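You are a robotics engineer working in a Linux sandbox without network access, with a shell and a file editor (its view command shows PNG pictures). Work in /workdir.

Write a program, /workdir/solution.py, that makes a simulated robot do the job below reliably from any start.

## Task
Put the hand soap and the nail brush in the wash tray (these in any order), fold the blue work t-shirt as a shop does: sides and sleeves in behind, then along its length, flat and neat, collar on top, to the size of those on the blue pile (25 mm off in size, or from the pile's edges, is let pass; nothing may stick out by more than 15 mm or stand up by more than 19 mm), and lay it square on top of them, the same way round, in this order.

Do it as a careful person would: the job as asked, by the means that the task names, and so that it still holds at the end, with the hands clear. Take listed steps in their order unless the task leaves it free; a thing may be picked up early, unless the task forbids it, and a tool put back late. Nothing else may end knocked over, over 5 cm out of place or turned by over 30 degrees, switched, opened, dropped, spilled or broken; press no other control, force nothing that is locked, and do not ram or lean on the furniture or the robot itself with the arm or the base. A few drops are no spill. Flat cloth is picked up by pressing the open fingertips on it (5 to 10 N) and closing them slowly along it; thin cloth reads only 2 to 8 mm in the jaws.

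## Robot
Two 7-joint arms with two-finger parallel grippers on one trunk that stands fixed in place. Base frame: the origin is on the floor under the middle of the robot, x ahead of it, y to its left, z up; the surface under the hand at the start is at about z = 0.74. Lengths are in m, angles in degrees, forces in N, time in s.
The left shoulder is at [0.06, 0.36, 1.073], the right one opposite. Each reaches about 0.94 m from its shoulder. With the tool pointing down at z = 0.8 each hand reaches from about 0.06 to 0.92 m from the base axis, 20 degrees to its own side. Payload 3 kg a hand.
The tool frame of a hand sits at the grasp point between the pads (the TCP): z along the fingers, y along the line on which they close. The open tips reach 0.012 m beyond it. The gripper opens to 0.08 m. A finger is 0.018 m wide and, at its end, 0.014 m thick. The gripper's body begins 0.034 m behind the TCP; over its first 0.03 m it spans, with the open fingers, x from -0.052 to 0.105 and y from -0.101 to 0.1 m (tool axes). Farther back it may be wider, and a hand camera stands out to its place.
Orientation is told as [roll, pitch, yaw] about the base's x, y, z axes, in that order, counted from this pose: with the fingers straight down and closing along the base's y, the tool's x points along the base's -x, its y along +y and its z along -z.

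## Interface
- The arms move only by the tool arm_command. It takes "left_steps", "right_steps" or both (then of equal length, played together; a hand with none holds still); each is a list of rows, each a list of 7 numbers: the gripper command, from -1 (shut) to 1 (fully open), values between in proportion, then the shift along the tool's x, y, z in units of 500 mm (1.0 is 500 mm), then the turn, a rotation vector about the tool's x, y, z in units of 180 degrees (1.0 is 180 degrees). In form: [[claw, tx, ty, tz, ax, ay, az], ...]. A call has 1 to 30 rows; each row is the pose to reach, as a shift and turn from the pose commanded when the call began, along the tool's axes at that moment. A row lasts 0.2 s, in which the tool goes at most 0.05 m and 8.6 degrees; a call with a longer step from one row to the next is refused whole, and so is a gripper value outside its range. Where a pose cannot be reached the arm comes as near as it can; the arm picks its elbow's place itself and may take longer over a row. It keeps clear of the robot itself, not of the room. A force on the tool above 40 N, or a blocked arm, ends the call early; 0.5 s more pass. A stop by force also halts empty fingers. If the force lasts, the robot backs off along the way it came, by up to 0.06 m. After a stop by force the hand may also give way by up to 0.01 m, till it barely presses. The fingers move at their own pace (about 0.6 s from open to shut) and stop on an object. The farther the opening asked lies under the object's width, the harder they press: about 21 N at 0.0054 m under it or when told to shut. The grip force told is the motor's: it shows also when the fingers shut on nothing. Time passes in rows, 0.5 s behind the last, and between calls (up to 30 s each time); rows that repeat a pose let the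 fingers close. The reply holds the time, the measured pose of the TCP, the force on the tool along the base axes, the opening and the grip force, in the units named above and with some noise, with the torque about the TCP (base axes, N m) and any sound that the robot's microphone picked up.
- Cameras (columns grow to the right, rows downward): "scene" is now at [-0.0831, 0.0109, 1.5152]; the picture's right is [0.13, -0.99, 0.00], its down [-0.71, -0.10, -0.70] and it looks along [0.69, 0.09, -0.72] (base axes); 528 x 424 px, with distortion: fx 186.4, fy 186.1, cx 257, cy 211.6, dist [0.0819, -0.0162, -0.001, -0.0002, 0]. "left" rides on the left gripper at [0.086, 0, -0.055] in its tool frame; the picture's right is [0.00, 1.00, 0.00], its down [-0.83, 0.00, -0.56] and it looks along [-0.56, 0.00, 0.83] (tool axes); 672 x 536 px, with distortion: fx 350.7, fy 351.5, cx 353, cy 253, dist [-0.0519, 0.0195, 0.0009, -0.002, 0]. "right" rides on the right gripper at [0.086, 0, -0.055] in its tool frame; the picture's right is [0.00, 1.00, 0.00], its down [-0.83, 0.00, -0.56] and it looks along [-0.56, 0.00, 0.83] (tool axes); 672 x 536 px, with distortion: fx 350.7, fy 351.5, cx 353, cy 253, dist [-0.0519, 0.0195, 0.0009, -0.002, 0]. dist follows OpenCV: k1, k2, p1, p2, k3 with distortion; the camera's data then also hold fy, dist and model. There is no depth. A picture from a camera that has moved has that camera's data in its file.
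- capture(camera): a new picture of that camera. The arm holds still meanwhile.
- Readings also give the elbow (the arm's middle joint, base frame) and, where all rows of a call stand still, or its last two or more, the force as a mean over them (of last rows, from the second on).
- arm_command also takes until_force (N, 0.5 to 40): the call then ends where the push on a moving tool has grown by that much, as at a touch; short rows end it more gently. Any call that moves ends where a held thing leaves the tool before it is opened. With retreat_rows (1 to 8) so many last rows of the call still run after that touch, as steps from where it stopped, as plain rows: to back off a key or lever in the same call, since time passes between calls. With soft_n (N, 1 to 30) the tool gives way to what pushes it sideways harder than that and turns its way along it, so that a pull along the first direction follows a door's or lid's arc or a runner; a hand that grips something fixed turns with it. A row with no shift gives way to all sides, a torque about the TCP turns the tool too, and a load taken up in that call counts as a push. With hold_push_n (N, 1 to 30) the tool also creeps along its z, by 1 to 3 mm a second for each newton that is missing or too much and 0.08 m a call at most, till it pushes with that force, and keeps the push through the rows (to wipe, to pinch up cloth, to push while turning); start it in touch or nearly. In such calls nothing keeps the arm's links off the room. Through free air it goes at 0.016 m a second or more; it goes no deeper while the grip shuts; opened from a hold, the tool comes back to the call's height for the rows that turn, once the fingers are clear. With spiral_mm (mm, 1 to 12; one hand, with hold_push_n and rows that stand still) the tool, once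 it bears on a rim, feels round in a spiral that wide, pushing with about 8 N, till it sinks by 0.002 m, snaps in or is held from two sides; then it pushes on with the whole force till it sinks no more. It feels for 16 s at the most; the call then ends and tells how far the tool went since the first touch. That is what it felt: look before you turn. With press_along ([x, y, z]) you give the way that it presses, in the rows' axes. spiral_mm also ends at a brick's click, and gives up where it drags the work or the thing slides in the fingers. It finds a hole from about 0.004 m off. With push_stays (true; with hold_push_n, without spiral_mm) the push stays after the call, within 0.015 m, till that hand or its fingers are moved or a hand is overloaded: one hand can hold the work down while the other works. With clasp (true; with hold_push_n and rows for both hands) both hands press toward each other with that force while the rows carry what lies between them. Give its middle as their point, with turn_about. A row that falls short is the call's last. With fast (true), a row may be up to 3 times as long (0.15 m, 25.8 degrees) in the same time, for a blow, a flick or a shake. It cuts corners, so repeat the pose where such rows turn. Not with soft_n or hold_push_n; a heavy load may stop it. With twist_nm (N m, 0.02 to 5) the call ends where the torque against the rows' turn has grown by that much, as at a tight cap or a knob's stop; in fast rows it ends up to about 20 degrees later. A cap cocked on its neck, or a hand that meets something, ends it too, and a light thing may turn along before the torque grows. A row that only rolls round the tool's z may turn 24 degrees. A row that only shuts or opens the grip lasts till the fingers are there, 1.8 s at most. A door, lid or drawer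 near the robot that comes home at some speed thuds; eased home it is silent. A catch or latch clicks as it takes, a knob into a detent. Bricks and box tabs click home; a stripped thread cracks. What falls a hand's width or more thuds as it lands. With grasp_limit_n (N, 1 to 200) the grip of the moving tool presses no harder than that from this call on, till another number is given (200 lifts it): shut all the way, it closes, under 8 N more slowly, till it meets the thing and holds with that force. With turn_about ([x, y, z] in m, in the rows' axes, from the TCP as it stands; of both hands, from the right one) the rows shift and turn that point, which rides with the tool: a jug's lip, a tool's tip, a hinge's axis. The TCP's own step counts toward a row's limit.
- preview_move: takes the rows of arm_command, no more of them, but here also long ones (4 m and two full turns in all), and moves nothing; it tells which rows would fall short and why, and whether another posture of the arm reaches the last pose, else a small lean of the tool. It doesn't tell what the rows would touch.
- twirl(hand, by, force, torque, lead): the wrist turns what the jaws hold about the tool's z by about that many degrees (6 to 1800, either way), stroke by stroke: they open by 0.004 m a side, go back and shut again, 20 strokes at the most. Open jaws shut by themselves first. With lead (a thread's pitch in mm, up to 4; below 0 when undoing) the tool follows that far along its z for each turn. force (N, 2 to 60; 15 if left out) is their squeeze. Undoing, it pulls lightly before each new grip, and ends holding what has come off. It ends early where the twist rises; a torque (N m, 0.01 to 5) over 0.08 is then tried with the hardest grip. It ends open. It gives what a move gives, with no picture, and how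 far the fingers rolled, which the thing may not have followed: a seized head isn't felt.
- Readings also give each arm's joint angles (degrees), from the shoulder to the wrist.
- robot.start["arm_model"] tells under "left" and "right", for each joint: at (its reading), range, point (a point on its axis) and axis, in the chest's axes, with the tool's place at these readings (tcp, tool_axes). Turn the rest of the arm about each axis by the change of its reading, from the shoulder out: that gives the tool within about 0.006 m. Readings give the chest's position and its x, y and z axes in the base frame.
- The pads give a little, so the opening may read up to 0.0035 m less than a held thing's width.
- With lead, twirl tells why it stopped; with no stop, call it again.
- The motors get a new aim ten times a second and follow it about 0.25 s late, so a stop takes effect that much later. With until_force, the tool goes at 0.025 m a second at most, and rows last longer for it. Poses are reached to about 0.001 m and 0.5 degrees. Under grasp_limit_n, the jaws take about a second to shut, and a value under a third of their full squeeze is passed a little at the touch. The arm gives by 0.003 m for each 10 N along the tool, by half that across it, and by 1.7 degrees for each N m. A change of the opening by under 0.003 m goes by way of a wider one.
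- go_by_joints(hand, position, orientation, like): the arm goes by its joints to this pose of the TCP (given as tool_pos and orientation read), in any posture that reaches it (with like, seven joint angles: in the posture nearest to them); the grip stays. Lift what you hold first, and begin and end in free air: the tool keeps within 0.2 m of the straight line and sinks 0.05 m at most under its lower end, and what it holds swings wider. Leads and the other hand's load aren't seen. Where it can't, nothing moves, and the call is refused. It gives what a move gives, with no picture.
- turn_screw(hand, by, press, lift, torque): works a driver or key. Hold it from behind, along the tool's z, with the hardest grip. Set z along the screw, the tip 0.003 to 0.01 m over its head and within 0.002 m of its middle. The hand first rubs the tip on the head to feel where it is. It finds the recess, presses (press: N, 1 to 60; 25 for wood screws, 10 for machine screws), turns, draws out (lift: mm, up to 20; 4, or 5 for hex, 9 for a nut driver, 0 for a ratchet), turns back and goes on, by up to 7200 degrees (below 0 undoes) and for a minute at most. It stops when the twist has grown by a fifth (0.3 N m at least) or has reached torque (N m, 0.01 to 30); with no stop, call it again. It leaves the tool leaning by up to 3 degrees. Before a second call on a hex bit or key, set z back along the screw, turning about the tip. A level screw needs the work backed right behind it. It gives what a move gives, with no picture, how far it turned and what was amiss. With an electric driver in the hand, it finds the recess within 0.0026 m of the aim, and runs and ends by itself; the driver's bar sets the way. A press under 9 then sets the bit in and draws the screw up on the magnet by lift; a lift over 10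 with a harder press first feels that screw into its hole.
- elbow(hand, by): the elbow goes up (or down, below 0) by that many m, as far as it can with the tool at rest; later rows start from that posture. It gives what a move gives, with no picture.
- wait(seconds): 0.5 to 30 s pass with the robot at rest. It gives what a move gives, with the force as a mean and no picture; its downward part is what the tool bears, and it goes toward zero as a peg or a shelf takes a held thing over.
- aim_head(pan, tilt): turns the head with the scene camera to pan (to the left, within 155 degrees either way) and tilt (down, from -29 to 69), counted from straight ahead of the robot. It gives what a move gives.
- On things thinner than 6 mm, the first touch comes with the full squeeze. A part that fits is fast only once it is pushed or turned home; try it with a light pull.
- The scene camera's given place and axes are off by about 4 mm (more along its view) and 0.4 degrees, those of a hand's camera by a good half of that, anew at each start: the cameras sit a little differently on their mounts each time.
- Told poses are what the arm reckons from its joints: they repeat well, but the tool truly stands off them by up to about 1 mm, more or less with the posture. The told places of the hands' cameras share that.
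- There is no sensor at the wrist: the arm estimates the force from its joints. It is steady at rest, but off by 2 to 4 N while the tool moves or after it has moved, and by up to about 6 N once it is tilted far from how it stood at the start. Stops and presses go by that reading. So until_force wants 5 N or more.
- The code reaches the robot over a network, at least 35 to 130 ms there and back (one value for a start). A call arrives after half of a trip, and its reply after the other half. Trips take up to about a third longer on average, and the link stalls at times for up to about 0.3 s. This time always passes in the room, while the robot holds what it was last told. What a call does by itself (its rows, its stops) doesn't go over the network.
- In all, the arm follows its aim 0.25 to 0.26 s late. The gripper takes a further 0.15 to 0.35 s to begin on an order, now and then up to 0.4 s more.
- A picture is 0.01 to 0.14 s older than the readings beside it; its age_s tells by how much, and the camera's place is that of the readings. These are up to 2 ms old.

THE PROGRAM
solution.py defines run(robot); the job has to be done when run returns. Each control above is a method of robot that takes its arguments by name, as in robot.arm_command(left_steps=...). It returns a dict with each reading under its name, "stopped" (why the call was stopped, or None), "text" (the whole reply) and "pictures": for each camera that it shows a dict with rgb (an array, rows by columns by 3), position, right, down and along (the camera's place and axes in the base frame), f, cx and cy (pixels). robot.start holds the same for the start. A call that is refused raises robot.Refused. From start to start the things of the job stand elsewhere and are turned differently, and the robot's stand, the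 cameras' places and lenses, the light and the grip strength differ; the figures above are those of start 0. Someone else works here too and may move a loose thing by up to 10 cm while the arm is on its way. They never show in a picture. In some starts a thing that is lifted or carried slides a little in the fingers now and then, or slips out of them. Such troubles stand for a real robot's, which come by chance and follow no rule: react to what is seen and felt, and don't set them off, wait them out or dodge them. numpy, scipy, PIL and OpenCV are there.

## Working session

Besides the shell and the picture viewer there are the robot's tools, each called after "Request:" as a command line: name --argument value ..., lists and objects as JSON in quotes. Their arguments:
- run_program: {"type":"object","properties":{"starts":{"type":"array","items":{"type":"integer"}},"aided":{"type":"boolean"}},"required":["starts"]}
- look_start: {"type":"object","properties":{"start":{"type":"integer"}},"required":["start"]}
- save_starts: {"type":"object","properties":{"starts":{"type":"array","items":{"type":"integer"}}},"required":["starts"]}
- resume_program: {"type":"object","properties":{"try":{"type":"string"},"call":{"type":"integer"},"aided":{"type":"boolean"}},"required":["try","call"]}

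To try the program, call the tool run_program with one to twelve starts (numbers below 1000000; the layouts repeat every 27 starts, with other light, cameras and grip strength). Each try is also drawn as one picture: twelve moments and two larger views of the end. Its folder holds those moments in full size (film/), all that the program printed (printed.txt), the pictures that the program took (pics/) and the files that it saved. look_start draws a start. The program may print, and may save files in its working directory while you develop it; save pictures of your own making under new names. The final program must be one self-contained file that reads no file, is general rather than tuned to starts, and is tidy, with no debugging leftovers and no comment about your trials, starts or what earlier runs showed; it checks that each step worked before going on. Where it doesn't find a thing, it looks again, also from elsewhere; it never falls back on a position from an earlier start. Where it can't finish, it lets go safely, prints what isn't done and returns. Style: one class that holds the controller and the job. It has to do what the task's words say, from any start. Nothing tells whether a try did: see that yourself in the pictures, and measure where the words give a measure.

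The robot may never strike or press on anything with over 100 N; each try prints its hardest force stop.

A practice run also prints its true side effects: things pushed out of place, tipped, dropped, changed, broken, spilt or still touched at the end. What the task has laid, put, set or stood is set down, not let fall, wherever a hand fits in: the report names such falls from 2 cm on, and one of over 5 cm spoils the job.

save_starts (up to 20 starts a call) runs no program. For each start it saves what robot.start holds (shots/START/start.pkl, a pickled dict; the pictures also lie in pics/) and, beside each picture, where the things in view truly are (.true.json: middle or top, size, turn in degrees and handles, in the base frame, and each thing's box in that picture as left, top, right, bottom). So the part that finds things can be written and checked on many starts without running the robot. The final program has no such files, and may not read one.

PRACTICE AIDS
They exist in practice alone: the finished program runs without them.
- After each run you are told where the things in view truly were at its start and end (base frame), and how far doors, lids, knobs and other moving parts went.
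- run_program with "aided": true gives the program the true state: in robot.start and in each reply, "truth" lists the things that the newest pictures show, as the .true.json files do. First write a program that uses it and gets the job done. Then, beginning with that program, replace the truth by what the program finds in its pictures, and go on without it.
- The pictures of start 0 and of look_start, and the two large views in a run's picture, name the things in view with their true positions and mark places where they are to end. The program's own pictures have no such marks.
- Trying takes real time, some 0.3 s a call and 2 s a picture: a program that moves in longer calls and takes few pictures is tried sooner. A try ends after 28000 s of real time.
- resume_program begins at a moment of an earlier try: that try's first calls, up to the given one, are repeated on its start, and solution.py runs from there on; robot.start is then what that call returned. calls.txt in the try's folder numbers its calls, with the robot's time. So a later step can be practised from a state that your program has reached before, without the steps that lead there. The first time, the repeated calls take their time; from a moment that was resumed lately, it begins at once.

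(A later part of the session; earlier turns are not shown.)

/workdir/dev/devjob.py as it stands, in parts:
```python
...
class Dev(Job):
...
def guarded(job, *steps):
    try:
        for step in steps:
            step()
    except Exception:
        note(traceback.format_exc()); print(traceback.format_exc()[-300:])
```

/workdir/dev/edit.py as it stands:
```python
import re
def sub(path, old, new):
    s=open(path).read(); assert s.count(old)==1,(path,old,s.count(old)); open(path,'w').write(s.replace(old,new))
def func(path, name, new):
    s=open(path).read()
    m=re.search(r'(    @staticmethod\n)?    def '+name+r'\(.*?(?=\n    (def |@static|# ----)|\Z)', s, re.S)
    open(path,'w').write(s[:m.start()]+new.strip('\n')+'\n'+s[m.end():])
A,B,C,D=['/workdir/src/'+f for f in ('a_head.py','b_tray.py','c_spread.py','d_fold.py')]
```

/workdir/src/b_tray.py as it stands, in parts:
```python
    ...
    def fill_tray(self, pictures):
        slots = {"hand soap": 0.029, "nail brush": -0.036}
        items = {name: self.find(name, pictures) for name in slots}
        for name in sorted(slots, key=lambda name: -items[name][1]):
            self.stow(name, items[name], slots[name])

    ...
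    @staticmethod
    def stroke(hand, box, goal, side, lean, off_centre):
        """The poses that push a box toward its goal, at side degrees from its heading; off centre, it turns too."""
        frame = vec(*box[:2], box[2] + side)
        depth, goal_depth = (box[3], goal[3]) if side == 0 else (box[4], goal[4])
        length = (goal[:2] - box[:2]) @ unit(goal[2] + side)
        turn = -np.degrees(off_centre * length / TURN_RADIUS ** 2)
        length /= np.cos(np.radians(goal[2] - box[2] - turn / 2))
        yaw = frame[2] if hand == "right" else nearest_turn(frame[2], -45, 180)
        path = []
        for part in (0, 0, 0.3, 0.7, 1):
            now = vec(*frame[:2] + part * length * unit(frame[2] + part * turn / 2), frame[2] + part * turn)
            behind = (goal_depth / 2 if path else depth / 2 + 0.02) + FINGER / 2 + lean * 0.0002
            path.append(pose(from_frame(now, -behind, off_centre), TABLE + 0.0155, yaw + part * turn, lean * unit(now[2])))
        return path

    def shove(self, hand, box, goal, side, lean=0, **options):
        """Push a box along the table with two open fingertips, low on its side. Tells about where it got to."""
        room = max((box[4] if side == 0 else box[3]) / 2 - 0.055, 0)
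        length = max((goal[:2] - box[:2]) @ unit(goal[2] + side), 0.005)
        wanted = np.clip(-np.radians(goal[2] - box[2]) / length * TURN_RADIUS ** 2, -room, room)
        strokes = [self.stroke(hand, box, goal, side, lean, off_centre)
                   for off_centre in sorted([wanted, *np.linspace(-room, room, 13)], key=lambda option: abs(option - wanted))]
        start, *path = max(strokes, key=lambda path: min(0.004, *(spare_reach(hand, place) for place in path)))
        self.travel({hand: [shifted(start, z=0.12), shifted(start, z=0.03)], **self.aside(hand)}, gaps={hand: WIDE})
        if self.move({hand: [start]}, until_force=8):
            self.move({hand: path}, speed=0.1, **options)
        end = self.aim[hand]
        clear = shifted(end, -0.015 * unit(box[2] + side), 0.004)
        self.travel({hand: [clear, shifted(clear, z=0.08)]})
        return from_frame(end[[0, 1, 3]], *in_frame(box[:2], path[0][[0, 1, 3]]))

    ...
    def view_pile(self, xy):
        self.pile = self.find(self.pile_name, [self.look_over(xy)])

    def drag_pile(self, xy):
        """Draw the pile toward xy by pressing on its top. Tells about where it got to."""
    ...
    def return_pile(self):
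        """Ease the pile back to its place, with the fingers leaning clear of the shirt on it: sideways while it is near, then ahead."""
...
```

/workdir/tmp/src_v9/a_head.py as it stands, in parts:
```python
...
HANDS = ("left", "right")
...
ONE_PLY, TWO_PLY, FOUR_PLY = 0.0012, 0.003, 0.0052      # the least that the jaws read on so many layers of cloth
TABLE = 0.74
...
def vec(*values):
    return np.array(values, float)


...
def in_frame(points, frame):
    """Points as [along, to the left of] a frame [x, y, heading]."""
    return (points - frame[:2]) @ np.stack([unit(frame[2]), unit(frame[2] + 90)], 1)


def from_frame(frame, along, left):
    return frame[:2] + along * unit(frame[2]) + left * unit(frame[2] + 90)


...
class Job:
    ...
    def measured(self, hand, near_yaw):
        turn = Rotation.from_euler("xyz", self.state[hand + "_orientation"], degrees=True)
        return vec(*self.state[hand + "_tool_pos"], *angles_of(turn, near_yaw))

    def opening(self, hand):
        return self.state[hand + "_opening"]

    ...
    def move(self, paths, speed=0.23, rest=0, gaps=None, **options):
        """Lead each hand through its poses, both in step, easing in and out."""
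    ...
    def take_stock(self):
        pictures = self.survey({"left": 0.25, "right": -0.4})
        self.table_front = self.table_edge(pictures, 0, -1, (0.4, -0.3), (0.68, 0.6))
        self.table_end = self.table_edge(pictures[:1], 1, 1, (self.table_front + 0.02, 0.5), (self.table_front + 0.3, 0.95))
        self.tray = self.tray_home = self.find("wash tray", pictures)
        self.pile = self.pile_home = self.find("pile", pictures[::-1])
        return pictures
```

```bash
cd /workdir; cat src/a_head.py; cat src/z_run.py
```

```text
"""Put the soap and the nail brush in the wash tray, fold the work t-shirt and lay it on the pile.

A hand's pose is the vector [x, y, z, yaw, lean toward +x, lean toward +y] (m, degrees).
A thing on the table is the vector [x, y, heading of its long side, length, width].
"""
from itertools import permutations

import cv2
import numpy as np
from scipy import ndimage
from scipy.spatial.transform import Rotation

HANDS = ("left", "right")
SHOULDER = {"left": np.array([0.06, 0.36, 1.073]), "right": np.array([0.06, -0.36, 1.073])}
FINGERS_DOWN = np.diag([-1.0, 1.0, -1.0])
PLAIN_POSTURE = [0, 0, 0, 115, 0, 60, 0]
WIDE = 0.08                     # the gripper's full opening
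TIP = 0.012                     # the fingertips reach this far beyond the TCP
FINGER = 0.018                  # a finger's width
ONE_PLY, TWO_PLY, FOUR_PLY = 0.0012, 0.003, 0.0052      # the least that the jaws read on so many layers of cloth
TABLE = 0.74
CLOTH = TABLE + 0.004           # top of a shirt that lies flat
PRESSED = TABLE + 0.0022        # fingertips aimed at this height press on it with 5 to 7 N

# The top view: a grid on a level plane, rows along x and columns along y.
CELL = 0.002
GRID = np.stack(np.meshgrid(np.arange(0.3, 1.3, CELL), np.arange(-0.95, 0.95, CELL), indexing="ij"), -1)

# Colour, rough length and width, and the heights between which the outline is seen.
THINGS = {
    "hand soap": ("green", 0.075, 0.046, 0.744, 0.762),
    "nail brush": ("wood", 0.084, 0.032, 0.758, 0.765),
    "wash tray": ("yellow", 0.16, 0.14, 0.755, 0.762),
    "pile": ("blue", 0.35, 0.278, 0.762, 0.775),
    "pile with the shirt": ("blue", 0.36, 0.29, 0.762, 0.8),
}
ON_EDGE = {"hand soap": 0.024, "nail brush": 0.013}     # the width of that colour when the thing has fallen on its side
PILE_TOP, PILE_WIDTH = 0.779, 0.268
PILE_AHEAD, PILE_BEHIND = 0.177, 0.166          # from the middle of its outline to the collar's peaks and to the fold
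WORK_PLACE = (0.627, -0.341, 31.5)              # the pile is brought here, where the left hand gets over its collar
DRAG_PRESS, PILE_GIVE = 12, 1 / 2300          # the press that draws the pile along, and how far it sinks for each newton
TURN_RADIUS = 0.17              # of the pile's friction on the table

# The shirt's cut, and how it is folded.
HALF_HEM = 0.223
HALF_PRINT = 0.093              # from the middle line to the end of the name on the chest
SHOULDER_FROM_PRINT = 0.149     # up the shirt from the name to the shoulder, on the line of the side fold
SHOULDER_FROM_CORNER = (0.623, -0.122)          # that point from the hem's corner: up the side seam, and outward
TAUT, STRETCH = 1.8, 1 / 230    # the pull that keeps a held line straight, and how far it gives for each newton
FOLD_LINE = 0.618               # the length of a side fold when it is taut
FOLDED_WIDTH = 0.258
FOLDED_LENGTH = 0.358           # of cloth from the collar's peaks to the cross fold
CROSS_LEAN = {"left": 12, "right": 24}          # the wrists lean apart on the cross fold
# The hands' way onto the pile: how far ahead of its near edge, how high over it, and how far the left and the right one pitch.
LAY = ((0.345, 0.37, (62, 45)), (0.335, 0.33, (60, 45)), (0.18, 0.195, (45, 40)), (0.065, 0.075, (40, 37)), (0.013, 0.03, (38, 36)))
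# Where the laid shirt's folds spring up: along the pile, to its left, and the yaw of the fingers that pat them down.
CORNERS = ((0.11, 0.095, 0), (-0.14, 0.09, 90), (-0.14, -0.09, 90), (0.08, -0.105, 0))
# Drawing the shirt onto the table: the hands' distance from its front edge, at what slope, and how far they have yet to go left.
DRAW = ((0.26, 70, 0.171), (0.26, 45, 0.133), (0.27, 25, 0.095), (0.3, 10, 0.057), (0.345, 3, 0))
HEM_INSET, SHOULDER_INSET = 0.016, 0.024
HALF_SPAN = 0.067               # held this far from the middle line, a side that is folded under hangs in balance and stays shut
LET_PASS = (0.0255, 0.0155, 0.0195)             # off the pile's edges, sticking out, standing up
SLEEVE_ON_HEAP = (0.0, -0.043)
SLEEVE_HEIGHT = 0.054
SLEEVE_YAW = 37
HEM_ON_HEAP = (0.165, -0.015)


def vec(*values):
    return np.array(values, float)


def unit(heading):
    return vec(np.cos(np.radians(heading)), np.sin(np.radians(heading)))


def heading_of(direction):
    return np.degrees(np.arctan2(direction[1], direction[0]))


def nearest_turn(angle, to, period=360):
    return to + (angle - to + period / 2) % period - period / 2


def pose(xy, z, yaw=0, lean=(0, 0)):
    return vec(xy[0], xy[1], z, yaw, lean[0], lean[1])


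def shifted(hand_pose, xy=(0, 0), z=0):
    return hand_pose + pose(xy, z)


def tilt(lean):
    return Rotation.from_rotvec(np.radians([lean[1], -lean[0], 0]))


def axes_of(hand_pose):
    turn = tilt(hand_pose[4:]) * Rotation.from_euler("z", hand_pose[3], degrees=True)
    return turn.as_matrix() @ FINGERS_DOWN


def angles_of(turn, near_yaw):
    """The yaw and the two leans that make up a turn."""
    along = turn.apply([0, 0, -1])
    lean = unit(heading_of(along)) * np.degrees(np.arccos(np.clip(-along[2], -1, 1)))
    return vec(nearest_turn(heading_of((tilt(lean).inv() * turn).apply([1, 0, 0])), near_yaw), *lean)


def turn_between(axes, other):
    return Rotation.from_matrix(axes.T @ other).as_rotvec()


def spare_reach(hand, hand_pose):
    """How much farther the arm could stretch at this pose."""
    along = axes_of(hand_pose)[:, 2]
    arm = SHOULDER[hand] - (hand_pose[:3] - 0.207 * along)
    rise = arm @ along
    return 0.7194 - np.hypot(rise, np.sqrt(arm @ arm - rise * rise) - 0.088)


def reaching(hand, xy, z, yaw, level_tips=False, lean=(0, 0)):
    """The pose with the least added lean that reaches a point; with level_tips both fingertips stay at one height."""
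    outward = heading_of(np.array(xy) - SHOULDER[hand][:2])
    way = unit(nearest_turn(yaw, outward, 180) if level_tips else outward)
    options = [pose(xy, z, yaw, lean + way * more) for more in range(0, 110, 2)]
    return max(options, key=lambda option: min(spare_reach(hand, option), 0.01))


def tips_at(hand, xy, z, yaw, lean=0):
    """The pose that puts both fingertips at a height, leaning along the yaw by at least so much."""
    place = reaching(hand, xy, z + TIP, yaw, level_tips=True, lean=lean * unit(yaw))
    slant = np.radians(np.hypot(*place[4:]))
    return shifted(place, z=TIP * (np.cos(slant) - 1) + FINGER / 2 * np.sin(slant))


def project(picture, points):
    """The pixels at which a picture shows these points."""
    rays = points - picture["position"]
    depth = np.maximum(rays @ np.array(picture["along"]), 1e-3)
    x, y = rays @ np.array(picture["right"]) / depth, rays @ np.array(picture["down"]) / depth
    k1, k2, p1, p2, k3 = picture["dist"]
    r2 = np.minimum(x * x + y * y, 4)
    gain = 1 + r2 * (k1 + r2 * (k2 + r2 * k3))
    column = picture["f"] * (x * gain + 2 * p1 * x * y + p2 * (r2 + 2 * x * x)) + picture["cx"]
    row = picture["fy"] * (y * gain + 2 * p2 * x * y + p1 * (r2 + 2 * y * y)) + picture["cy"]
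    return column.astype(np.float32), row.astype(np.float32)


def top_view(picture, layer, z):
    """A layer of the picture, cast on the level plane at height z."""
    column, row = project(picture, np.dstack([GRID, np.full(GRID.shape[:2], z)]))
    return cv2.remap(layer.astype(np.float32), column, row, cv2.INTER_LINEAR)


def blurred(layer, pixels):
    return cv2.GaussianBlur(layer, (0, 0), pixels)


def disc(radius):
    side = 2 * int(round(radius / CELL)) + 1
    return cv2.getStructuringElement(cv2.MORPH_ELLIPSE, (side, side))


def grown(mask, radius):
    change = cv2.dilate if radius > 0 else cv2.erode
    return change(mask.astype(np.uint8), disc(abs(radius))) > 0


def patches(mask, least_area):
    """The connected parts of a top view's mask, the largest first."""
    labels, _ = ndimage.label(mask)
    areas = np.bincount(labels.ravel())[1:] * CELL ** 2
    return [labels == index + 1 for index in np.argsort(-areas) if areas[index] >= least_area]


def box_around(points):
    centre, size, angle = cv2.minAreaRect((points * 1000).astype(np.float32))
    heading = nearest_turn(angle if size[0] >= size[1] else angle + 90, 0, 180)
    return vec(centre[0] / 1000, centre[1] / 1000, heading, max(size) / 1000 + CELL / 2, min(size) / 1000 + CELL / 2)


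def box_along_edges(points, heading):
    """The box around points that is turned as their straight sides and near edge are."""
    local, slopes = in_frame(points, vec(0, 0, heading)), []
    for axis, side in ((1, 1), (1, -1), (0, -1)):
        stations, reach = profile(local, axis, side)
        inner = slice(len(stations) // 8, -len(stations) // 5)
        slopes.append(fit_line(stations[inner], reach[inner])[0] * (1 if axis else -1))
    frame = vec(0, 0, heading + np.degrees(np.mean(slopes)))
    low, high = np.percentile(in_frame(points, frame), (0.1, 99.9), axis=0)
    return vec(*from_frame(frame, *(low + high) / 2), frame[2], *(high - low + CELL))


def in_frame(points, frame):
    """Points as [along, to the left of] a frame [x, y, heading]."""
    return (points - frame[:2]) @ np.stack([unit(frame[2]), unit(frame[2] + 90)], 1)


def from_frame(frame, along, left):
    return frame[:2] + along * unit(frame[2]) + left * unit(frame[2] + 90)


def covered_by(box, margin=0.0):
    return (np.abs(in_frame(GRID, box)) <= box[3:5] / 2 + margin).all(-1)


def profile(points, axis, side):
    """The outline of points on one side (+1 or -1) of an axis: stations across it, and the reach at each."""
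    across = np.round(points[:, 1 - axis] / (2 * CELL)).astype(int)
    stations = np.unique(across)
    return stations * 2 * CELL, side * np.array(ndimage.maximum(side * points[:, axis], across - stations[0] + 1, stations - stations[0] + 1))


def fit_line(stations, values):
    """Slope and offset of the line that most of the values follow."""
    first, second = np.triu_indices(len(stations), max(1, len(stations) // 4))
    slope = np.median((values[second] - values[first]) / (stations[second] - stations[first]))
    return slope, np.median(values - slope * stations)


class Job:
    def __init__(self, robot):
        self.robot = robot
        self.state = robot.start
        self.aim = {hand: self.measured(hand, 0) for hand in HANDS}
        self.gap = {hand: WIDE for hand in HANDS}
        self.table_colour = {}
        self.pile_name = "pile"
        self.shirt_place = np.zeros(GRID.shape[:2], bool)

    # ---- moving ----

    def measured(self, hand, near_yaw):
        turn = Rotation.from_euler("xyz", self.state[hand + "_orientation"], degrees=True)
        return vec(*self.state[hand + "_tool_pos"], *angles_of(turn, near_yaw))

    def opening(self, hand):
        return self.state[hand + "_opening"]

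    def play(self, rows, **options):
        """Play a list of (pose, opening) for each hand. Tells whether it ran to its end."""
        count = len(next(iter(rows.values())))
        for first in range(0, count, 30):
            steps = {}
            for hand in rows:
                origin, axes = self.aim[hand][:3], axes_of(self.aim[hand])
                part = rows[hand][first:first + 30]
                steps[hand + "_steps"] = [
                    vec(2 * gap / WIDE - 1, *((goal[:3] - origin) @ axes / 0.5), *(turn_between(axes, axes_of(goal)) / np.pi)).tolist()
                    for goal, gap in part]
            self.state = self.robot.arm_command(**steps, **options)
            for hand in rows:
                goal, self.gap[hand] = rows[hand][first:first + 30][-1]
                actual = self.measured(hand, self.aim[hand][3] if self.state["stopped"] else goal[3])
                strayed = np.linalg.norm(actual[:3] - goal[:3]) > 0.015 or np.abs(actual[3:] - goal[3:]).max() > 4
                self.aim[hand] = actual if strayed or self.state["stopped"] or "out of reach" in self.state["text"] else goal
            if self.state["stopped"]:
                return False
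        return True

    def move(self, paths, speed=0.23, rest=0, gaps=None, **options):
        """Lead each hand through its poses, both in step, easing in and out."""
        count = max(map(len, paths.values()))
        keys = {hand: np.array([self.aim[hand], *path, *path[-1:] * (count - len(path))]) for hand, path in paths.items()}
        legs = np.full(count, 1e-3)
        for key in keys.values():
            change = np.diff(key, axis=0)
            turn = np.hypot(change[:, 3], np.linalg.norm(change[:, 4:], axis=1)) + np.abs(change[:, 3]) * key[1:, 4:].any(1) * 0.3
            legs = np.max([legs, np.linalg.norm(change[:, :3], axis=1) / speed, turn / 38], 0)
        times = np.append(0, np.cumsum(legs))
        ramp = min(0.6, times[-1])
        middles = 0.2 * (np.arange(np.ceil((times[-1] + ramp) / 0.2)) + 0.5)
        pace = np.minimum(1, np.minimum(middles, middles[::-1]) / ramp)
        moments = np.append(np.cumsum(pace) / pace.sum(), np.ones(rest)) * times[-1]
        return self.play({hand: [(vec(*(np.interp(moment, times, values) for values in key.T)), (gaps or self.gap).get(hand, self.gap[hand]))
                                 for moment in moments] for hand, key in keys.items()}, **options)

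    def travel(self, paths, **options):
        """A move of empty hands on which nothing should be met. An arm that gets stuck is unwound and sent again."""
        for _ in range(2):
            self.move(paths, **options)
            stuck = [hand for hand, path in paths.items() if np.linalg.norm(self.aim[hand][:3] - path[-1][:3]) > 0.03]
            if not stuck:
                return
            if min(self.gap.values()) == 0:
                break
            for hand in stuck:
                self.move({hand: [shifted(self.aim[hand], z=max(TABLE + 0.25 - self.aim[hand][2], 0.01))]})
                self.unwind(hand, pose((0.55, 1.2 * SHOULDER[hand][1]), 1.1))
            paths = {hand: [pose(path[0], max(path[0][2], TABLE + 0.2), path[0][3], path[0][4:]), *path] if hand in stuck else path[-1:]
                     for hand, path in paths.items()}
        raise RuntimeError(f"a hand does not get where it should ({self.state['stopped'] or 'out of reach'})")

    def unwind(self, hand, goal):
        """Take an arm by its joints to a pose in free air, in its plain posture."""
        turn = Rotation.from_matrix(axes_of(goal) @ FINGERS_DOWN).as_euler("xyz", degrees=True)
        self.state = self.robot.go_by_joints(hand=hand, position=goal[:3].tolist(), orientation=turn.tolist(), like=PLAIN_POSTURE)
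        self.aim[hand] = self.measured(hand, goal[3])

    def straighten(self, hands):
        """Unwind the arms whose upper arm has twisted round; the hands stay where they are."""
        for hand in hands:
            if abs(self.state[hand + "_joint angles"][2]) > 35:
                self.unwind(hand, self.aim[hand])

    def raise_hands(self, places):
        """Take the hands, open, high over these places, from where their cameras overlook the table."""
        self.travel({hand: [shifted(self.aim[hand], z=0.08 * (self.aim[hand][2] < TABLE + 0.1)), pose(xy, 1.25)] for hand, xy in places.items()},
                    gaps=dict.fromkeys(places, WIDE))
        self.straighten(places)

    def grip(self, gaps, rows=3, **options):
        return self.play({hand: [(self.aim[hand], gap)] * rows for hand, gap in gaps.items()}, **options)

    def pinch(self, spots, gap=WIDE, least=ONE_PLY, tries=3):
        """Press the open fingertips on flat cloth and shut them along it. Tells whether each hand has caught enough."""
        for _ in range(tries):
            self.travel({hand: [shifted(spot, z=0.05), shifted(spot, z=0.016)] for hand, spot in spots.items()}, gaps=dict.fromkeys(spots, gap))
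            self.move({hand: [spot] for hand, spot in spots.items()}, speed=0.06)
            self.grip(dict.fromkeys(spots, 0), rows=1)
            spots = {hand: shifted(spot, z=-0.0008) for hand, spot in spots.items() if self.opening(hand) < least}
            if not spots:
                return True
            self.grip(dict.fromkeys(spots, gap), rows=1)
        return False

    # ---- seeing ----

    def look(self, hand):
        """A picture from a hand's camera, with a mask for each colour of the job."""
        picture = dict(self.robot.capture(camera=hand)["pictures"][hand])
        return self.sort_colours(hand, picture)

    def sort_colours(self, hand, picture):
        rgb = blurred(picture["rgb"].astype(np.float32), 1)
        colour, unclipped = np.log(rgb + 4), rgb[..., 0] < 245
        clear = np.zeros(unclipped.shape, bool)
        clear[2:342, 2:-2] = True          # the fingers fill the rows below
        if hand not in self.table_colour:
            bright = rgb[..., 0] >= min(np.percentile(rgb[clear, 0], 65), 190)
            self.table_colour[hand] = np.median(colour[clear & bright & unclipped], 0)
        red, green, blue = np.moveaxis(colour - self.table_colour[hand], -1, 0)
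        lit = clear & (green > -2)
        picture["masks"] = {
            "clear": clear,
            "blue": clear & unclipped & (blue - red > 0.36) & (blue - green > 0.15),
            "green": lit & (green - red > 0.2) & (green - blue > 0.05),
            "wood": lit & (green - red < -0.1) & (blue - red < -0.24) & (green - blue < 0.48),
            "yellow": lit & (green - blue > 0.55),
        }
        return picture

    @staticmethod
    def seen(picture, colour, *heights):
        """Where a colour lies in the top view; with several heights, the ground plan of a thing that spans them."""
        return np.all([top_view(picture, picture["masks"][colour], z) > 0.5 for z in heights], 0)

    def spot(self, picture, name):
        """Where a picture shows the whole of a thing, or None."""
        colour, length, width, low, high = THINGS[name]
        narrow = ON_EDGE.get(name, width)
        mask = ndimage.binary_fill_holes(grown(grown(self.seen(picture, colour, low, high), 0.002), -0.002)) & ~self.shirt_place
        hidden = grown(~self.seen(picture, "clear", low, high), 0.002)
        for patch in patches(grown(grown(mask, -max(narrow / 8, 0.004)), max(narrow / 8, 0.004)), 0.55 * length * narrow):
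            box = box_around(GRID[patch])
            solid = patch.sum() * CELL ** 2 > 0.8 * box[3] * (box[4] - CELL)
            whole = (patch & hidden).sum() * CELL < width / 8
            on_table = box[0] > self.table_front and box[1] < self.table_end - 0.012
            if name in ON_EDGE and (not on_table or (np.abs(in_frame(box[:2], self.pile)) < self.pile[3:] / 2 - 0.03).all()):
                continue
            if solid and whole and abs(box[3] / length - 1) < 0.25 and 0.75 * narrow < box[4] < 1.25 * width:
                return box_along_edges(GRID[patch], box[2]) if colour == "blue" else box
        return None

    def survey(self, views):
        """Raise the hands over these places across the table and take a picture with each."""
        self.raise_hands({hand: (0.55, y) for hand, y in views.items()})
        return [self.look(hand) for hand in views]

    def find(self, name, pictures=()):
        """Find a thing in the pictures at hand, else look for it from other places."""
        for views in (None, {"left": 0.25, "right": -0.4}, {"left": 0.55, "right": -0.1}, {"left": 0.0, "right": -0.6}):
            for picture in self.survey(views) if views else pictures:
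                box = self.spot(picture, name)
                if box is not None:
                    return box
        raise RuntimeError(f"the {name} is not to be seen")

    def shirt_in(self, picture, *heights):
        """The shirt's outline in the top view: the largest blue patch on the table beside the pile."""
        mask = ndimage.binary_fill_holes(self.seen(picture, "blue", *heights))
        mask &= ~covered_by(self.pile, 0.02) & (GRID[..., 1] < self.table_end)
        found = patches(grown(grown(mask, -0.004), 0.004), 0.02)
        return found[0] if found else None

    def table_edge(self, pictures, axis, side, low, high):
        """Where along an axis the bright table ends, on one side (+1 or -1); it is sought between two corners."""
        places = []
        for picture in pictures:
            light = top_view(picture, np.log(picture["rgb"][..., 0] + 4.0), TABLE)
            drop = -side * np.gradient(blurred(light, 1.5), axis=axis)
            drop *= grown(self.seen(picture, "clear", TABLE), -0.01) & ((GRID > low) & (GRID < high)).all(-1)
            steps = np.take_along_axis(GRID[..., axis], drop.argmax(axis, keepdims=True), axis).ravel()
            places.extend(steps[drop.max(axis) > 0.03])
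        if len(places) < 30:
            raise RuntimeError("the table's edge is not to be seen")
        return np.median(places)

    def take_stock(self):
        pictures = self.survey({"left": 0.25, "right": -0.4})
        self.table_front = self.table_edge(pictures, 0, -1, (0.4, -0.3), (0.68, 0.6))
        self.table_end = self.table_edge(pictures[:1], 1, 1, (self.table_front + 0.02, 0.5), (self.table_front + 0.3, 0.95))
        self.tray = self.tray_home = self.find("wash tray", pictures)
        self.pile = self.pile_home = self.find("pile", pictures[::-1])
        return pictures


def run(robot):
    Job(robot).work()
```

```bash
cd /workdir; cat src/d_fold.py | sed -n '/def finish_stack/,$p'; cat dev/r23.py; cat dev/mk2.sh; diff tmp/src_v8/b_tray.py src/b_tray.py
```

```text
    def finish_stack(self):
        """Pat the shirt flat, at its corners and wherever else it stands up, and measure how it lies."""
        self.travel({"left": [pose((0.5, 0.1), 1.0, -45)], "right": [pose((0.45, self.pile[1] - 0.1), 1.05, 60)]})
        self.raise_hands({"right": (0.45, self.pile[1] - 0.05)})
        self.travel({"right": [pose(self.pile, PILE_TOP + 0.2, self.pile[2])], **self.aside("right")})
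        spots = CORNERS
        for _ in range(3):
            for spot in spots:
                self.pat(*spot)
            pictures = self.side_by_side()
            cells, heights = self.relief(pictures)
            rise = heights - np.median(heights)
            spots = self.bumps(cells, rise)
            if not spots:
                break
        offsets, bulges = self.misfit(pictures[1])
        measures = vec(np.abs(offsets).max(), bulges.max(), rise.max())
        report = "its edges are within {:.0f} mm of the pile's, it sticks out by {:.0f} mm and stands up by {:.0f} mm".format(*1000 * measures)
        if (measures > LET_PASS).any():
            raise RuntimeError(report)
        print(f"The shirt lies on the pile: {report}.")

    # ---- the job ----

    def put_down(self):
        """Lift what is still held clear of the table's edge, lower it onto the table and let go."""
        held = [hand for hand in HANDS if self.gap[hand] == 0 and self.opening(hand) > ONE_PLY]
        for hand in set(HANDS) - set(held):
            self.move({hand: [shifted(self.aim[hand], z=0.1), pose((0.5, 1.45 * SHOULDER[hand][1]), 1.1, self.aim[hand][3])]}, gaps={hand: WIDE})
        if held:
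            way = {hand: [reaching(hand, (x, y + 0.12 * np.sign(SHOULDER[hand][1]) * (len(held) - 1)), z, self.aim[hand][3])
                          for x, y, z in ((0.55, 0.05, 1.45), (0.72, 0.05, 1.45), (0.72, 0.1, TABLE + 0.06))] for hand in held}
            self.move(way)
            self.move({hand: [shifted(self.aim[hand], z=-0.045)] for hand in held}, until_force=6)
            self.grip(dict.fromkeys(held, WIDE), rows=1)

    def stand_clear(self):
        self.raise_hands({hand: (0.55, SHOULDER[hand][1]) for hand in HANDS})

    def attempt(self, step, undone):
        """Run a step; where it fails, let go safely and tell what is not done."""
        try:
            step()
            return True
        except Exception as trouble:
            print(f"Not done: {undone} ({trouble}).")
            self.put_down()
            return False

    def fold_and_stack(self):
        self.slide_tray(min(self.table_end - 0.04, 0.68))
        self.fold_sides(self.take_fold_line(*self.spread_shirt()))
        strip = self.measure_strip()
        self.fetch_pile()
        self.lift_by_cross_fold(strip)
        self.lay_on_pile()
        self.finish_stack()

    def work(self):
        if self.attempt(lambda: self.fill_tray(self.take_stock()), "the tray is not filled and the shirt is not folded"):
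            self.attempt(self.fold_and_stack, "the shirt does not lie neatly folded on the pile")
            self.attempt(self.return_pile, "the pile is not back in its place")
            self.attempt(self.return_tray, "the tray is not back in its place with both things in it")
        self.attempt(self.stand_clear, "the hands are not clear")


VARIANTS = {
    "A10_155": (0.0155, 10, {}),
    "B10_147": (0.0147, 10, {}),
    "C5_145": (0.0145, 5, {}),
    "D10_155u": (0.0155, 10, {"until_force": 20}),
    "E5_155": (0.0155, 5, {}),
    "F7_148u": (0.0148, 7, {"until_force": 20}),
}


class V(Dev):
    variant = (0.0155, 0, {}); name = "plain"
    def stroke(self, hand, box, goal, side, lean, off_centre):
        path = Job.stroke(hand, box, goal, side, self.variant[1], off_centre)
        for place in path:
            place[2] = TABLE + self.variant[0]
        self.side = side
        return path
    def move(self, paths, speed=0.23, **options):
        if speed != 0.0601:
            return super().move(paths, speed, **options)
        path = paths["right"]
        ok = super().move(paths, speed, **self.variant[2])
        end = self.measured("right", self.aim["right"][3])
        note("RESULT", self.side, self.name, ok, round(1000 * np.linalg.norm(end[:2] - path[0][:2])), round(1000 * np.linalg.norm(path[-1][:2] - path[0][:2])),
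             round(1000 * (end - path[-1])[2], 1), self.state["right_force"], "LIMIT" if "limit" in (self.state["stopped"] or "") else "")
        return ok
    def push(self, name, goal, side):
        self.name, self.variant = name, VARIANTS[name]
        xy = self.shove("right", self.pile.copy(), goal, side, speed=0.0601)
        self.name, self.variant = V.name, V.variant
        return xy


def run(robot):
    guarded(None, lambda: main(robot))


def main(robot):
    j = V(robot); j.fill_tray(j.take_stock())
    home = vec(0.8, -0.57, 0, *j.pile[3:]); work = vec(0.62, -0.43, 24, *j.pile[3:])
    j.view_pile(j.drag_pile(vec(0.66, -0.55))); j.view_pile(j.shove('right', j.pile, work, 90))
    names = list(VARIANTS); first = int(abs(j.pile_home[2]) * 100) % 6
    def sideways(name, last):
        j.view_pile(j.push(name, home, -90))
        if not last:
            if j.pile[0] > 0.69:
                j.view_pile(j.drag_pile(vec(0.66, j.pile[1])))
            j.view_pile(j.shove("right", j.pile, work, 90))
    def forward(name, fresh):
        if not fresh:
            j.view_pile(j.drag_pile(from_frame(home, -0.17, 0)))
        j.pile[:2] = j.push(name, vec(*from_frame(j.pile, 0.17, 0), *j.pile[2:]), 0)
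    for k in range(6):
        guarded(j, lambda: sideways(names[(first + k) % 6], k == 5))
    for k in range(6):
        guarded(j, lambda: forward(names[(first + k) % 6], k == 0))
#!/bin/bash
cat /workdir/src/[a-y]_*.py /workdir/dev/devjob.py "$@" > /workdir/solution.py; python -c "import ast;ast.parse(open('/workdir/solution.py').read())"
109c109
<             path.append(pose(from_frame(now, -behind, off_centre), TABLE + 0.0165 + lean * 0.00025, yaw + part * turn, lean * unit(now[2])))
---
>             path.append(pose(from_frame(now, -behind, off_centre), TABLE + 0.0155, yaw + part * turn, lean * unit(now[2])))
112c112
<     def shove(self, hand, box, goal, side, lean=0, speed=0.1):
---
>     def shove(self, hand, box, goal, side, lean=0, **options):
122c122
<             self.move({hand: path}, speed=speed)
---
>             self.move({hand: path}, speed=0.1, **options)
184c184
<         """Push the pile back to its place, with the fingers leaning clear of the shirt on it: sideways while it is near, then ahead."""
---
>         """Ease the pile back to its place, with the fingers leaning clear of the shirt on it: sideways while it is near, then ahead."""
186c186
<         for count in range(8):
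---
>         for count in range(12):
192c192
<                 self.view_pile(self.shove("right", self.pile, goal, 90 * np.sign(left - drift), lean=14, speed=0.06))
---
>                 self.view_pile(self.shove("right", self.pile, goal, 90 * np.sign(left - drift), lean=10, until_force=20))
194c194
<                 self.view_pile(self.shove("right", self.pile, home, 0, lean=10, speed=0.06))
---
>                 self.view_pile(self.shove("right", self.pile, home, 0, lean=10, until_force=20))
```

```bash
cd /workdir; cat dev/fitc.py; cat dev/ret.py; cat dev/pl.py; ls runs 2>/dev/null | tail -5; ls
```

```text
import numpy as np
U=lambda h:np.array([np.cos(np.radians(h)),np.sin(np.radians(h))])
data=[((.619,-.345,35.9),(.627,-.156,-54.1),(.79,-.362,-88.8),(.656,-.513,-6.3)),
((.618,-.345,36.4),(.625,-.155,-53.6),(.74,-.268,-74.9),(.648,-.447,8.8)),
((.615,-.346,36.2),(.623,-.155,-53.8),(.765,-.308,-82.6),(.642,-.468,1.4)),
((.638,-.334,35.5),(.647,-.144,-54.5),(.761,-.256,-76.6),(.669,-.436,8.8)),
((.621,-.349,35.3),(.632,-.157,-54.7),(.799,-.38,-90.7),(.64,-.512,-10.6)),
((.612,-.358,38.9),(.611,-.166,-51.1),(.798,-.394,-91.1),(.64,-.53,-11.7)),
((.624,-.341,37.2),(.628,-.151,-52.8),(.808,-.39,-94.6),(.646,-.519,-13.6)),
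((.606,-.363,38.9),(.605,-.17,-51.1),(.787,-.386,-86.6),(.544,-.472,-30))]
def sim(box,a,b,c,share=1):
    turn=b[2]-a[2]; L=-np.radians(turn)*0.17**2/0.119; p=np.array(box[:2]); h=box[2]; off=0.119*share
    def finger(t,s):
        hh=box[2]+t*turn; cen=np.array(box[:2])+t*L*U(box[2]-90+t*turn/2); return cen+(off+s*0.047)*U(hh)+0.136*U(hh+90),hh
    for t in np.arange(0,1,0.005):
        for s in (-1,1):
            f0,h0=finger(t,s); f1,h1=finger(t+0.005,s)
            if (f1-p)@U(h+90)<0.136:
                r=f0-p; v=f1-f0; depth=0.136-(f1-p)@U(h+90); v=v*min(1,depth/max(-v@U(h+90),1e-9))
                w=(r[0]*v[1]-r[1]*v[0])/(c*c+r@r); p=p+v-w*np.array([-r[1],r[0]]); h+=np.degrees(w)
    return np.round([*p,h],3),round(box[2]+turn,1)
for c in (0.05,0.07,0.09,0.11,0.13,0.17):
    print('c',c,[round(sim(*d[:3],c)[0][2]-d[3][2]) for d in data],'| fingers nearer the middle: over-turn',[round(sim(*d[:3],c,s)[0][2]-sim(*d[:3],c,s)[1]) for s in (0.62,0.5) for d in data[5:6]], sim(*data[7][:3],c)[0])
import sys,time,os; sys.path.insert(0,'/workdir/dev')
from t2 import *
for d in sys.argv[1:]:
    fs=[f for f in sorted(glob.glob(d+'/pics/*_right.png')) if not os.path.basename(f).startswith('000_')]
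    j=job(); ps=[pic(j,f) for f in fs]
    high=[p['position'][2]>1.28 for p in ps]
    home=j.spot(ps[0],'pile')
    last=[i for i,p in enumerate(ps) if 1.15<p['position'][2]<1.22 and abs(p['right'][0])>0.3]
    if not last: continue
    work=j.spot(ps[max(i for i in range(last[0]) if high[i])],'pile')
    out=[]
    for p in ps[last[-1]+1:]:
        b=j.spot(p,'pile with the shirt')
        if b is not None: out.append(np.round([*1000*in_frame(b[:2],home),b[2]-home[2]]).astype(int))
    print(d[5:],'home',home[:3].round(3),'work',None if work is None else work[:3].round(3),*out)
import sys,os; sys.path.insert(0,'/workdir/dev')
from t2 import *
np.set_printoptions(suppress=True,precision=3,linewidth=200)
for d in sys.argv[1:]:
    fs=[f for f in sorted(glob.glob(d+'/pics/*_right.png')) if not os.path.basename(f).startswith('000_')]
    j=job(); ps=[pic(j,f) for f in fs]
    high=[p['position'][2]>1.28 for p in ps]
    home=j.spot(ps[0],'pile')
    last=[i for i,p in enumerate(ps) if 1.15<p['position'][2]<1.22 and abs(p['right'][0])>0.3]
    box=j.spot(ps[max(i for i in range(last[0]) if high[i])],'pile')
    ahead,left=-in_frame(box[:2],home)
    drift = max(ahead, 0) * max(np.radians(box[2] - home[2]) + 4.2 * left, 0) / 3
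    goal = vec(*from_frame(home, 0, -drift), *home[2:]); side=-90
    room = box[3]/2-0.055; length = max((goal[:2] - box[:2]) @ unit(goal[2] + side), 0.005)
    wanted = np.clip(-np.radians(goal[2] - box[2]) / length * TURN_RADIUS ** 2, -room, room)
    path=j.stroke('right',box,goal,side,10,wanted)
    print(d[5:],'box',box[:3],'ahead,left,drift',vec(ahead,left,drift),'len',round(length,3),'off',round(wanted,3),'from',path[1][[0,1,3]],'to',path[-1][[0,1,3]],'reach',round(min(spare_reach('right',p) for p in path),3))
    est=from_frame(path[-1][[0,1,3]],*in_frame(box[:2],path[1][[0,1,3]]))
    nxt=ps[last[-1]+1:]; b=j.spot(nxt[0],'pile with the shirt') if nxt else None
    print('      planned end',est,round(box[2]+path[-1][3]-path[1][3]),'seen',None if b is None else b[:3], 'cam',nxt[0]['position'] if nxt else None, fs[last[-1]+1][-13:] if nxt else '')
049_start2069
049_start2070
049_start2072
049_start2076
049_start2077
dev
pics
runs
shots
solution.py
src
start0
tmp
```

```bash
cd /workdir; ls runs | grep 049; for d in runs/049_*; do echo "== $d"; tail -n 4 $d/printed.txt | cut -c1-260; done; diff tmp/src_v6/b_tray.py tmp/src_v8/b_tray.py
```

```text
049_start2053
049_start2055
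049_start2058
049_start2059
049_start2061
049_start2064
049_start2066
049_start2069
049_start2070
049_start2072
049_start2076
049_start2077
== runs/049_start2053
The shirt lies on the pile: its edges are within 8 mm of the pile's, it sticks out by 7 mm and stands up by 8 mm.
== runs/049_start2055
The shirt lies on the pile: its edges are within 17 mm of the pile's, it sticks out by 5 mm and stands up by 12 mm.
Not done: the pile is not back in its place (the controller broke the call off; the robot may have moved).
== runs/049_start2058
The shirt lies on the pile: its edges are within 9 mm of the pile's, it sticks out by 15 mm and stands up by 7 mm.
== runs/049_start2059
The shirt lies on the pile: its edges are within 8 mm of the pile's, it sticks out by 9 mm and stands up by 8 mm.
== runs/049_start2061
The shirt lies on the pile: its edges are within 8 mm of the pile's, it sticks out by 7 mm and stands up by 8 mm.
== runs/049_start2064
The shirt lies on the pile: its edges are within 10 mm of the pile's, it sticks out by 11 mm and stands up by 8 mm.
== runs/049_start2066
The shirt lies on the pile: its edges are within 7 mm of the pile's, it sticks out by 13 mm and stands up by 8 mm.
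Not done: the pile is not back in its place (the controller broke the call off; the robot may have moved).
== runs/049_start2069
The shirt lies on the pile: its edges are within 14 mm of the pile's, it sticks out by 7 mm and stands up by 14 mm.
== runs/049_start2070
The shirt lies on the pile: its edges are within 9 mm of the pile's, it sticks out by 7 mm and stands up by 10 mm.
Not done: the pile is not back in its place (the pile with the shirt is not to be seen).
== runs/049_start2072
The shirt lies on the pile: its edges are within 10 mm of the pile's, it sticks out by 6 mm and stands up by 9 mm.
Not done: the pile is not back in its place (the controller broke the call off; the robot may have moved).
== runs/049_start2076
Not done: the shirt does not lie neatly folded on the pile (its edges are within 16 mm of the pile's, it sticks out by 19 mm and stands up by 8 mm).
Not done: the pile is not back in its place (the controller broke the call off; the robot may have moved).
== runs/049_start2077
The shirt lies on the pile: its edges are within 12 mm of the pile's, it sticks out by 10 mm and stands up by 8 mm.
23c23,24
<         width = max(item[4], THINGS[name][2])
---
>         width = THINGS[name][2]
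>         gap = min(width + abs(item[4] - width) + 0.018, WIDE)
27c28
<         self.travel({hand: [shifted(grasp, z=0.06), shifted(grasp, z=0.03)]}, gaps={hand: min(width + 0.018, WIDE)})
---
>         self.travel({hand: [shifted(grasp, z=0.06), shifted(grasp, z=0.03)]}, gaps={hand: gap})
32,33c33,34
<         if abs(self.opening(hand) - width) > 0.009:
<             self.grip({hand: min(width + 0.018, WIDE)})
---
>         if not max(item[4] - 0.012, 0.015) < self.opening(hand) < width + 0.009:
>             self.grip({hand: gap})
108c109
<             path.append(pose(from_frame(now, -behind, off_centre), TABLE + 0.0155, yaw + part * turn, lean * unit(now[2])))
---
>             path.append(pose(from_frame(now, -behind, off_centre), TABLE + 0.0165 + lean * 0.00025, yaw + part * turn, lean * unit(now[2])))
183c184
<         """Push the pile back to its place, with the fingers leaning clear of the shirt on it."""
---
>         """Push the pile back to its place, with the fingers leaning clear of the shirt on it: sideways while it is near, then ahead."""
186a188
>             drift = max(ahead, 0) * max(np.radians(self.pile[2] - home[2]) + 4.2 * left, 0) / 3      # to the left, of a pile that is still turned
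188,192c190,197
<             if -slack < left < 0.028 and ahead < slack:
<                 return
<             side = 0 if -max(slack, ahead / 4) < left < max(0.028, ahead / 4) else 90 * np.sign(left)
<             self.view_pile(self.shove("right", self.pile, home, side, lean=14 if side else 10, speed=0.06))
<         if np.linalg.norm(self.pile[:2] - home[:2]) > 0.04:
---
>             if not -max(slack, ahead / 10) < left - drift < max(0.028, ahead / 4):
>                 goal = vec(*from_frame(home, 0, -drift), *home[2:])
>                 self.view_pile(self.shove("right", self.pile, goal, 90 * np.sign(left - drift), lean=14, speed=0.06))
>             elif ahead > slack:
>                 self.view_pile(self.shove("right", self.pile, home, 0, lean=10, speed=0.06))
>             else:
>                 break
>         if np.linalg.norm(self.pile[:2] - home[:2]) > 0.04 or abs(self.pile[2] - home[2]) > 25:
```

```bash
cd /workdir; python - <<'EOF'
import sys; sys.path.insert(0,'dev')
from edit import *
sub(B,'''    def stroke(hand, box, goal, side, lean, off_centre):
        """The poses that push a box toward its goal, at side degrees from its heading; off centre, it turns too."""''',
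'''    def stroke(hand, box, goal, side, lean, share, off_centre):
        """The poses that push a box toward its goal, at side degrees from its heading; off centre, it turns too.

        With the hand at a share of that offset, the inner finger keeps the box from turning too far."""''')
sub(B,"from_frame(now, -behind, off_centre), TABLE","from_frame(now, -behind, share * off_centre), TABLE")
sub(B,"def shove(self, hand, box, goal, side, lean=0, **options):","def shove(self, hand, box, goal, side, lean=0, share=1, speed=0.1):")
sub(B,"self.stroke(hand, box, goal, side, lean, off_centre)","self.stroke(hand, box, goal, side, lean, share, off_centre)")
sub(B,"self.move({hand: path}, speed=0.1, **options)","self.move({hand: path}, speed=speed)")
sub(B,'''                goal = vec(*from_frame(home, 0, -drift), *home[2:])
                self.view_pile(self.shove("right", self.pile, goal, 90 * np.sign(left - drift), lean=10, until_force=20))
            elif ahead > slack:
                self.view_pile(self.shove("right", self.pile, home, 0, lean=10, until_force=20))
            else:
                break
''','''                goal, side, lean = vec(*from_frame(home, 0, -drift), *home[2:]), 90 * np.sign(left - drift), 14
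            elif ahead > slack:
                goal, side, lean = home, 0, 10
            else:
                break
            self.view_pile(self.shove("right", self.pile, goal, side, lean, share=0.6, speed=0.06))
''')
sub(Z if 'Z' in globals() else D,'''        held = [hand for hand in HANDS if self.gap[hand] == 0 and self.opening(hand) > ONE_PLY]
''','''        self.state = self.robot.wait(seconds=0.5)
        self.aim = {hand: self.measured(hand, self.aim[hand][3]) for hand in HANDS}
        held = [hand for hand in HANDS if self.gap[hand] == 0 and self.opening(hand) > ONE_PLY]
''')
EOF
cat dev/devjob.py; diff -r tmp/src_v9 src; grep -n "shove\|stroke" src/*.py
```

```text
import time, traceback, json
np.set_printoptions(suppress=True, precision=3, linewidth=200)
T0 = time.time()


def note(*a):
    with open("log.txt", "a") as f:
        print(*a, file=f)


class Dev(Job):
    calls = 0

    def __init__(self, robot):
        if "clock" not in robot.start:
            robot.start = robot.wait(seconds=0.5)
        super().__init__(robot)
        for h in HANDS:
            o = self.opening(h)
            self.gap[h] = 0 if o < 0.02 else WIDE if o > 0.07 else o

    def play(self, rows, **options):
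        goal = {h: r[-1][0] for h, r in rows.items()}
        ok = super().play(rows, **options)
        self.calls += (len(next(iter(rows.values()))) + 29) // 30
        s = self.state
        who = [f.name for f in traceback.extract_stack()[:-1] if f.name not in ("play", "move", "travel", "run", "<module>") and "runpy" not in f.filename]
        note(f"#{self.calls} t={s['clock']:.1f} r={time.time()-T0:.0f}", ">".join(who[-2:]), options or "", "STOP " + str(s["stopped"])[:70] if s["stopped"] else "")
        for h in rows:
            m = self.measured(h, self.aim[h][3]); e = m - goal[h]
            off = f" OFF {e}" if np.linalg.norm(e[:3]) > 0.004 or np.abs(e[3:]).max() > 2 else ""
            note("     ", h[0], m[:3], m[3:].round(), "op", self.opening(h), "F", s[h + "_force"], off)
            if s["stopped"] or "OFF" in off: note("        q", s[h + "_joint angles"])
        t = [l for l in s["text"].split("\n") if not l.startswith(("left_", "right_", "clock", "chest", "head"))]
        if s["stopped"] or "out of reach" in s["text"] or any(np.linalg.norm(self.measured(h, 0)[:3] - goal[h][:3]) > 0.02 for h in rows): note("        TEXT", " | ".join(t)[:600])
        return ok

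    def look(self, hand):
        p = self.snap(hand)
        return self.sort_colours(hand, dict(p))

    def snap(self, cam):
        s = self.robot.capture(camera=cam); self.calls += 1
        t = s.get("truth"); t = (t["things"] if isinstance(t, dict) else t) or []
        sh = [x for x in t if x["name"] == "blue work t-shirt" and "own_corners" in x]
        note(f"#{self.calls} pic {cam}", {k: sh[0][k] for k in ("own_corners", "neck", "top_z")} if sh else "")
        for x in t:
            if x["name"] == "folded blue t-shirt" and x["centre"][2] > 0.76: note("      true pile", x["centre"], x["yaw"] + 90)
        return s["pictures"][cam]

    def spot(self, picture, name):
        b = super().spot(picture, name)
        note("   spot", name, b)
        return b


def guarded(job, *steps):
    try:
        for step in steps:
            step()
    except Exception:
        note(traceback.format_exc()); print(traceback.format_exc()[-300:])
diff -r tmp/src_v9/b_tray.py src/b_tray.py
97,98c97,100
<     def stroke(hand, box, goal, side, lean, off_centre):
<         """The poses that push a box toward its goal, at side degrees from its heading; off centre, it turns too."""
---
>     def stroke(hand, box, goal, side, lean, share, off_centre):
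>         """The poses that push a box toward its goal, at side degrees from its heading; off centre, it turns too.
> 
>         With the hand at a share of that offset, the inner finger keeps the box from turning too far."""
109c111
<             path.append(pose(from_frame(now, -behind, off_centre), TABLE + 0.0155, yaw + part * turn, lean * unit(now[2])))
---
>             path.append(pose(from_frame(now, -behind, share * off_centre), TABLE + 0.0155, yaw + part * turn, lean * unit(now[2])))
112c114
<     def shove(self, hand, box, goal, side, lean=0, **options):
---
>     def shove(self, hand, box, goal, side, lean=0, share=1, speed=0.1):
117c119
<         strokes = [self.stroke(hand, box, goal, side, lean, off_centre)
---
>         strokes = [self.stroke(hand, box, goal, side, lean, share, off_centre)
122c124
<             self.move({hand: path}, speed=0.1, **options)
---
>             self.move({hand: path}, speed=speed)
191,192c193
<                 goal = vec(*from_frame(home, 0, -drift), *home[2:])
<                 self.view_pile(self.shove("right", self.pile, goal, 90 * np.sign(left - drift), lean=10, until_force=20))
---
>                 goal, side, lean = vec(*from_frame(home, 0, -drift), *home[2:]), 90 * np.sign(left - drift), 14
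194c195
<                 self.view_pile(self.shove("right", self.pile, home, 0, lean=10, until_force=20))
---
>                 goal, side, lean = home, 0, 10
196a198
>             self.view_pile(self.shove("right", self.pile, goal, side, lean, share=0.6, speed=0.06))
diff -r tmp/src_v9/d_fold.py src/d_fold.py
190a191,192
>         self.state = self.robot.wait(seconds=0.5)
>         self.aim = {hand: self.measured(hand, self.aim[hand][3]) for hand in HANDS}
src/b_tray.py:97:    def stroke(hand, box, goal, side, lean, share, off_centre):
src/b_tray.py:114:    def shove(self, hand, box, goal, side, lean=0, share=1, speed=0.1):
src/b_tray.py:119:        strokes = [self.stroke(hand, box, goal, side, lean, share, off_centre)
src/b_tray.py:121:        start, *path = max(strokes, key=lambda path: min(0.004, *(spare_reach(hand, place) for place in path)))
src/b_tray.py:136:            self.shove("left", self.tray, goal, 90 * np.sign(y - self.tray[1]))
src/b_tray.py:179:            self.view_pile(self.shove("right", self.pile, goal, 90))
src/b_tray.py:198:            self.view_pile(self.shove("right", self.pile, goal, side, lean, share=0.6, speed=0.06))
```

```bash
cd /workdir; cat > dev/r24.py <<'EOF'


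def run(robot):
    guarded(None, lambda: main(robot))


def main(robot):
    j = Dev(robot); j.fill_tray(j.take_stock())
    home = j.pile_home.copy(); home[1] = max(home[1] - 0.09, -0.62)
    work = vec(0.62, -0.43, 31.5, *j.pile[3:])
    j.view_pile(j.drag_pile(vec(0.66, -0.6)))
    for _ in range(2):
        j.view_pile(j.shove('right', j.pile, work, 90))
        if j.pile[2] > 25: break
        j.view_pile(j.drag_pile(vec(0.64, -0.54)))
    j.pile_home = home
    print("home", home[:3].round(3), "work", j.pile[:3].round(3))
    view = j.view_pile
    def told(xy):
        view(xy); print("  ", np.round([*1000 * in_frame(j.pile[:2], home), j.pile[2] - home[2]]), end="")
    j.view_pile = told
    j.return_pile()
EOF
dev/mk2.sh dev/r24.py
```

```text
(no output)
```

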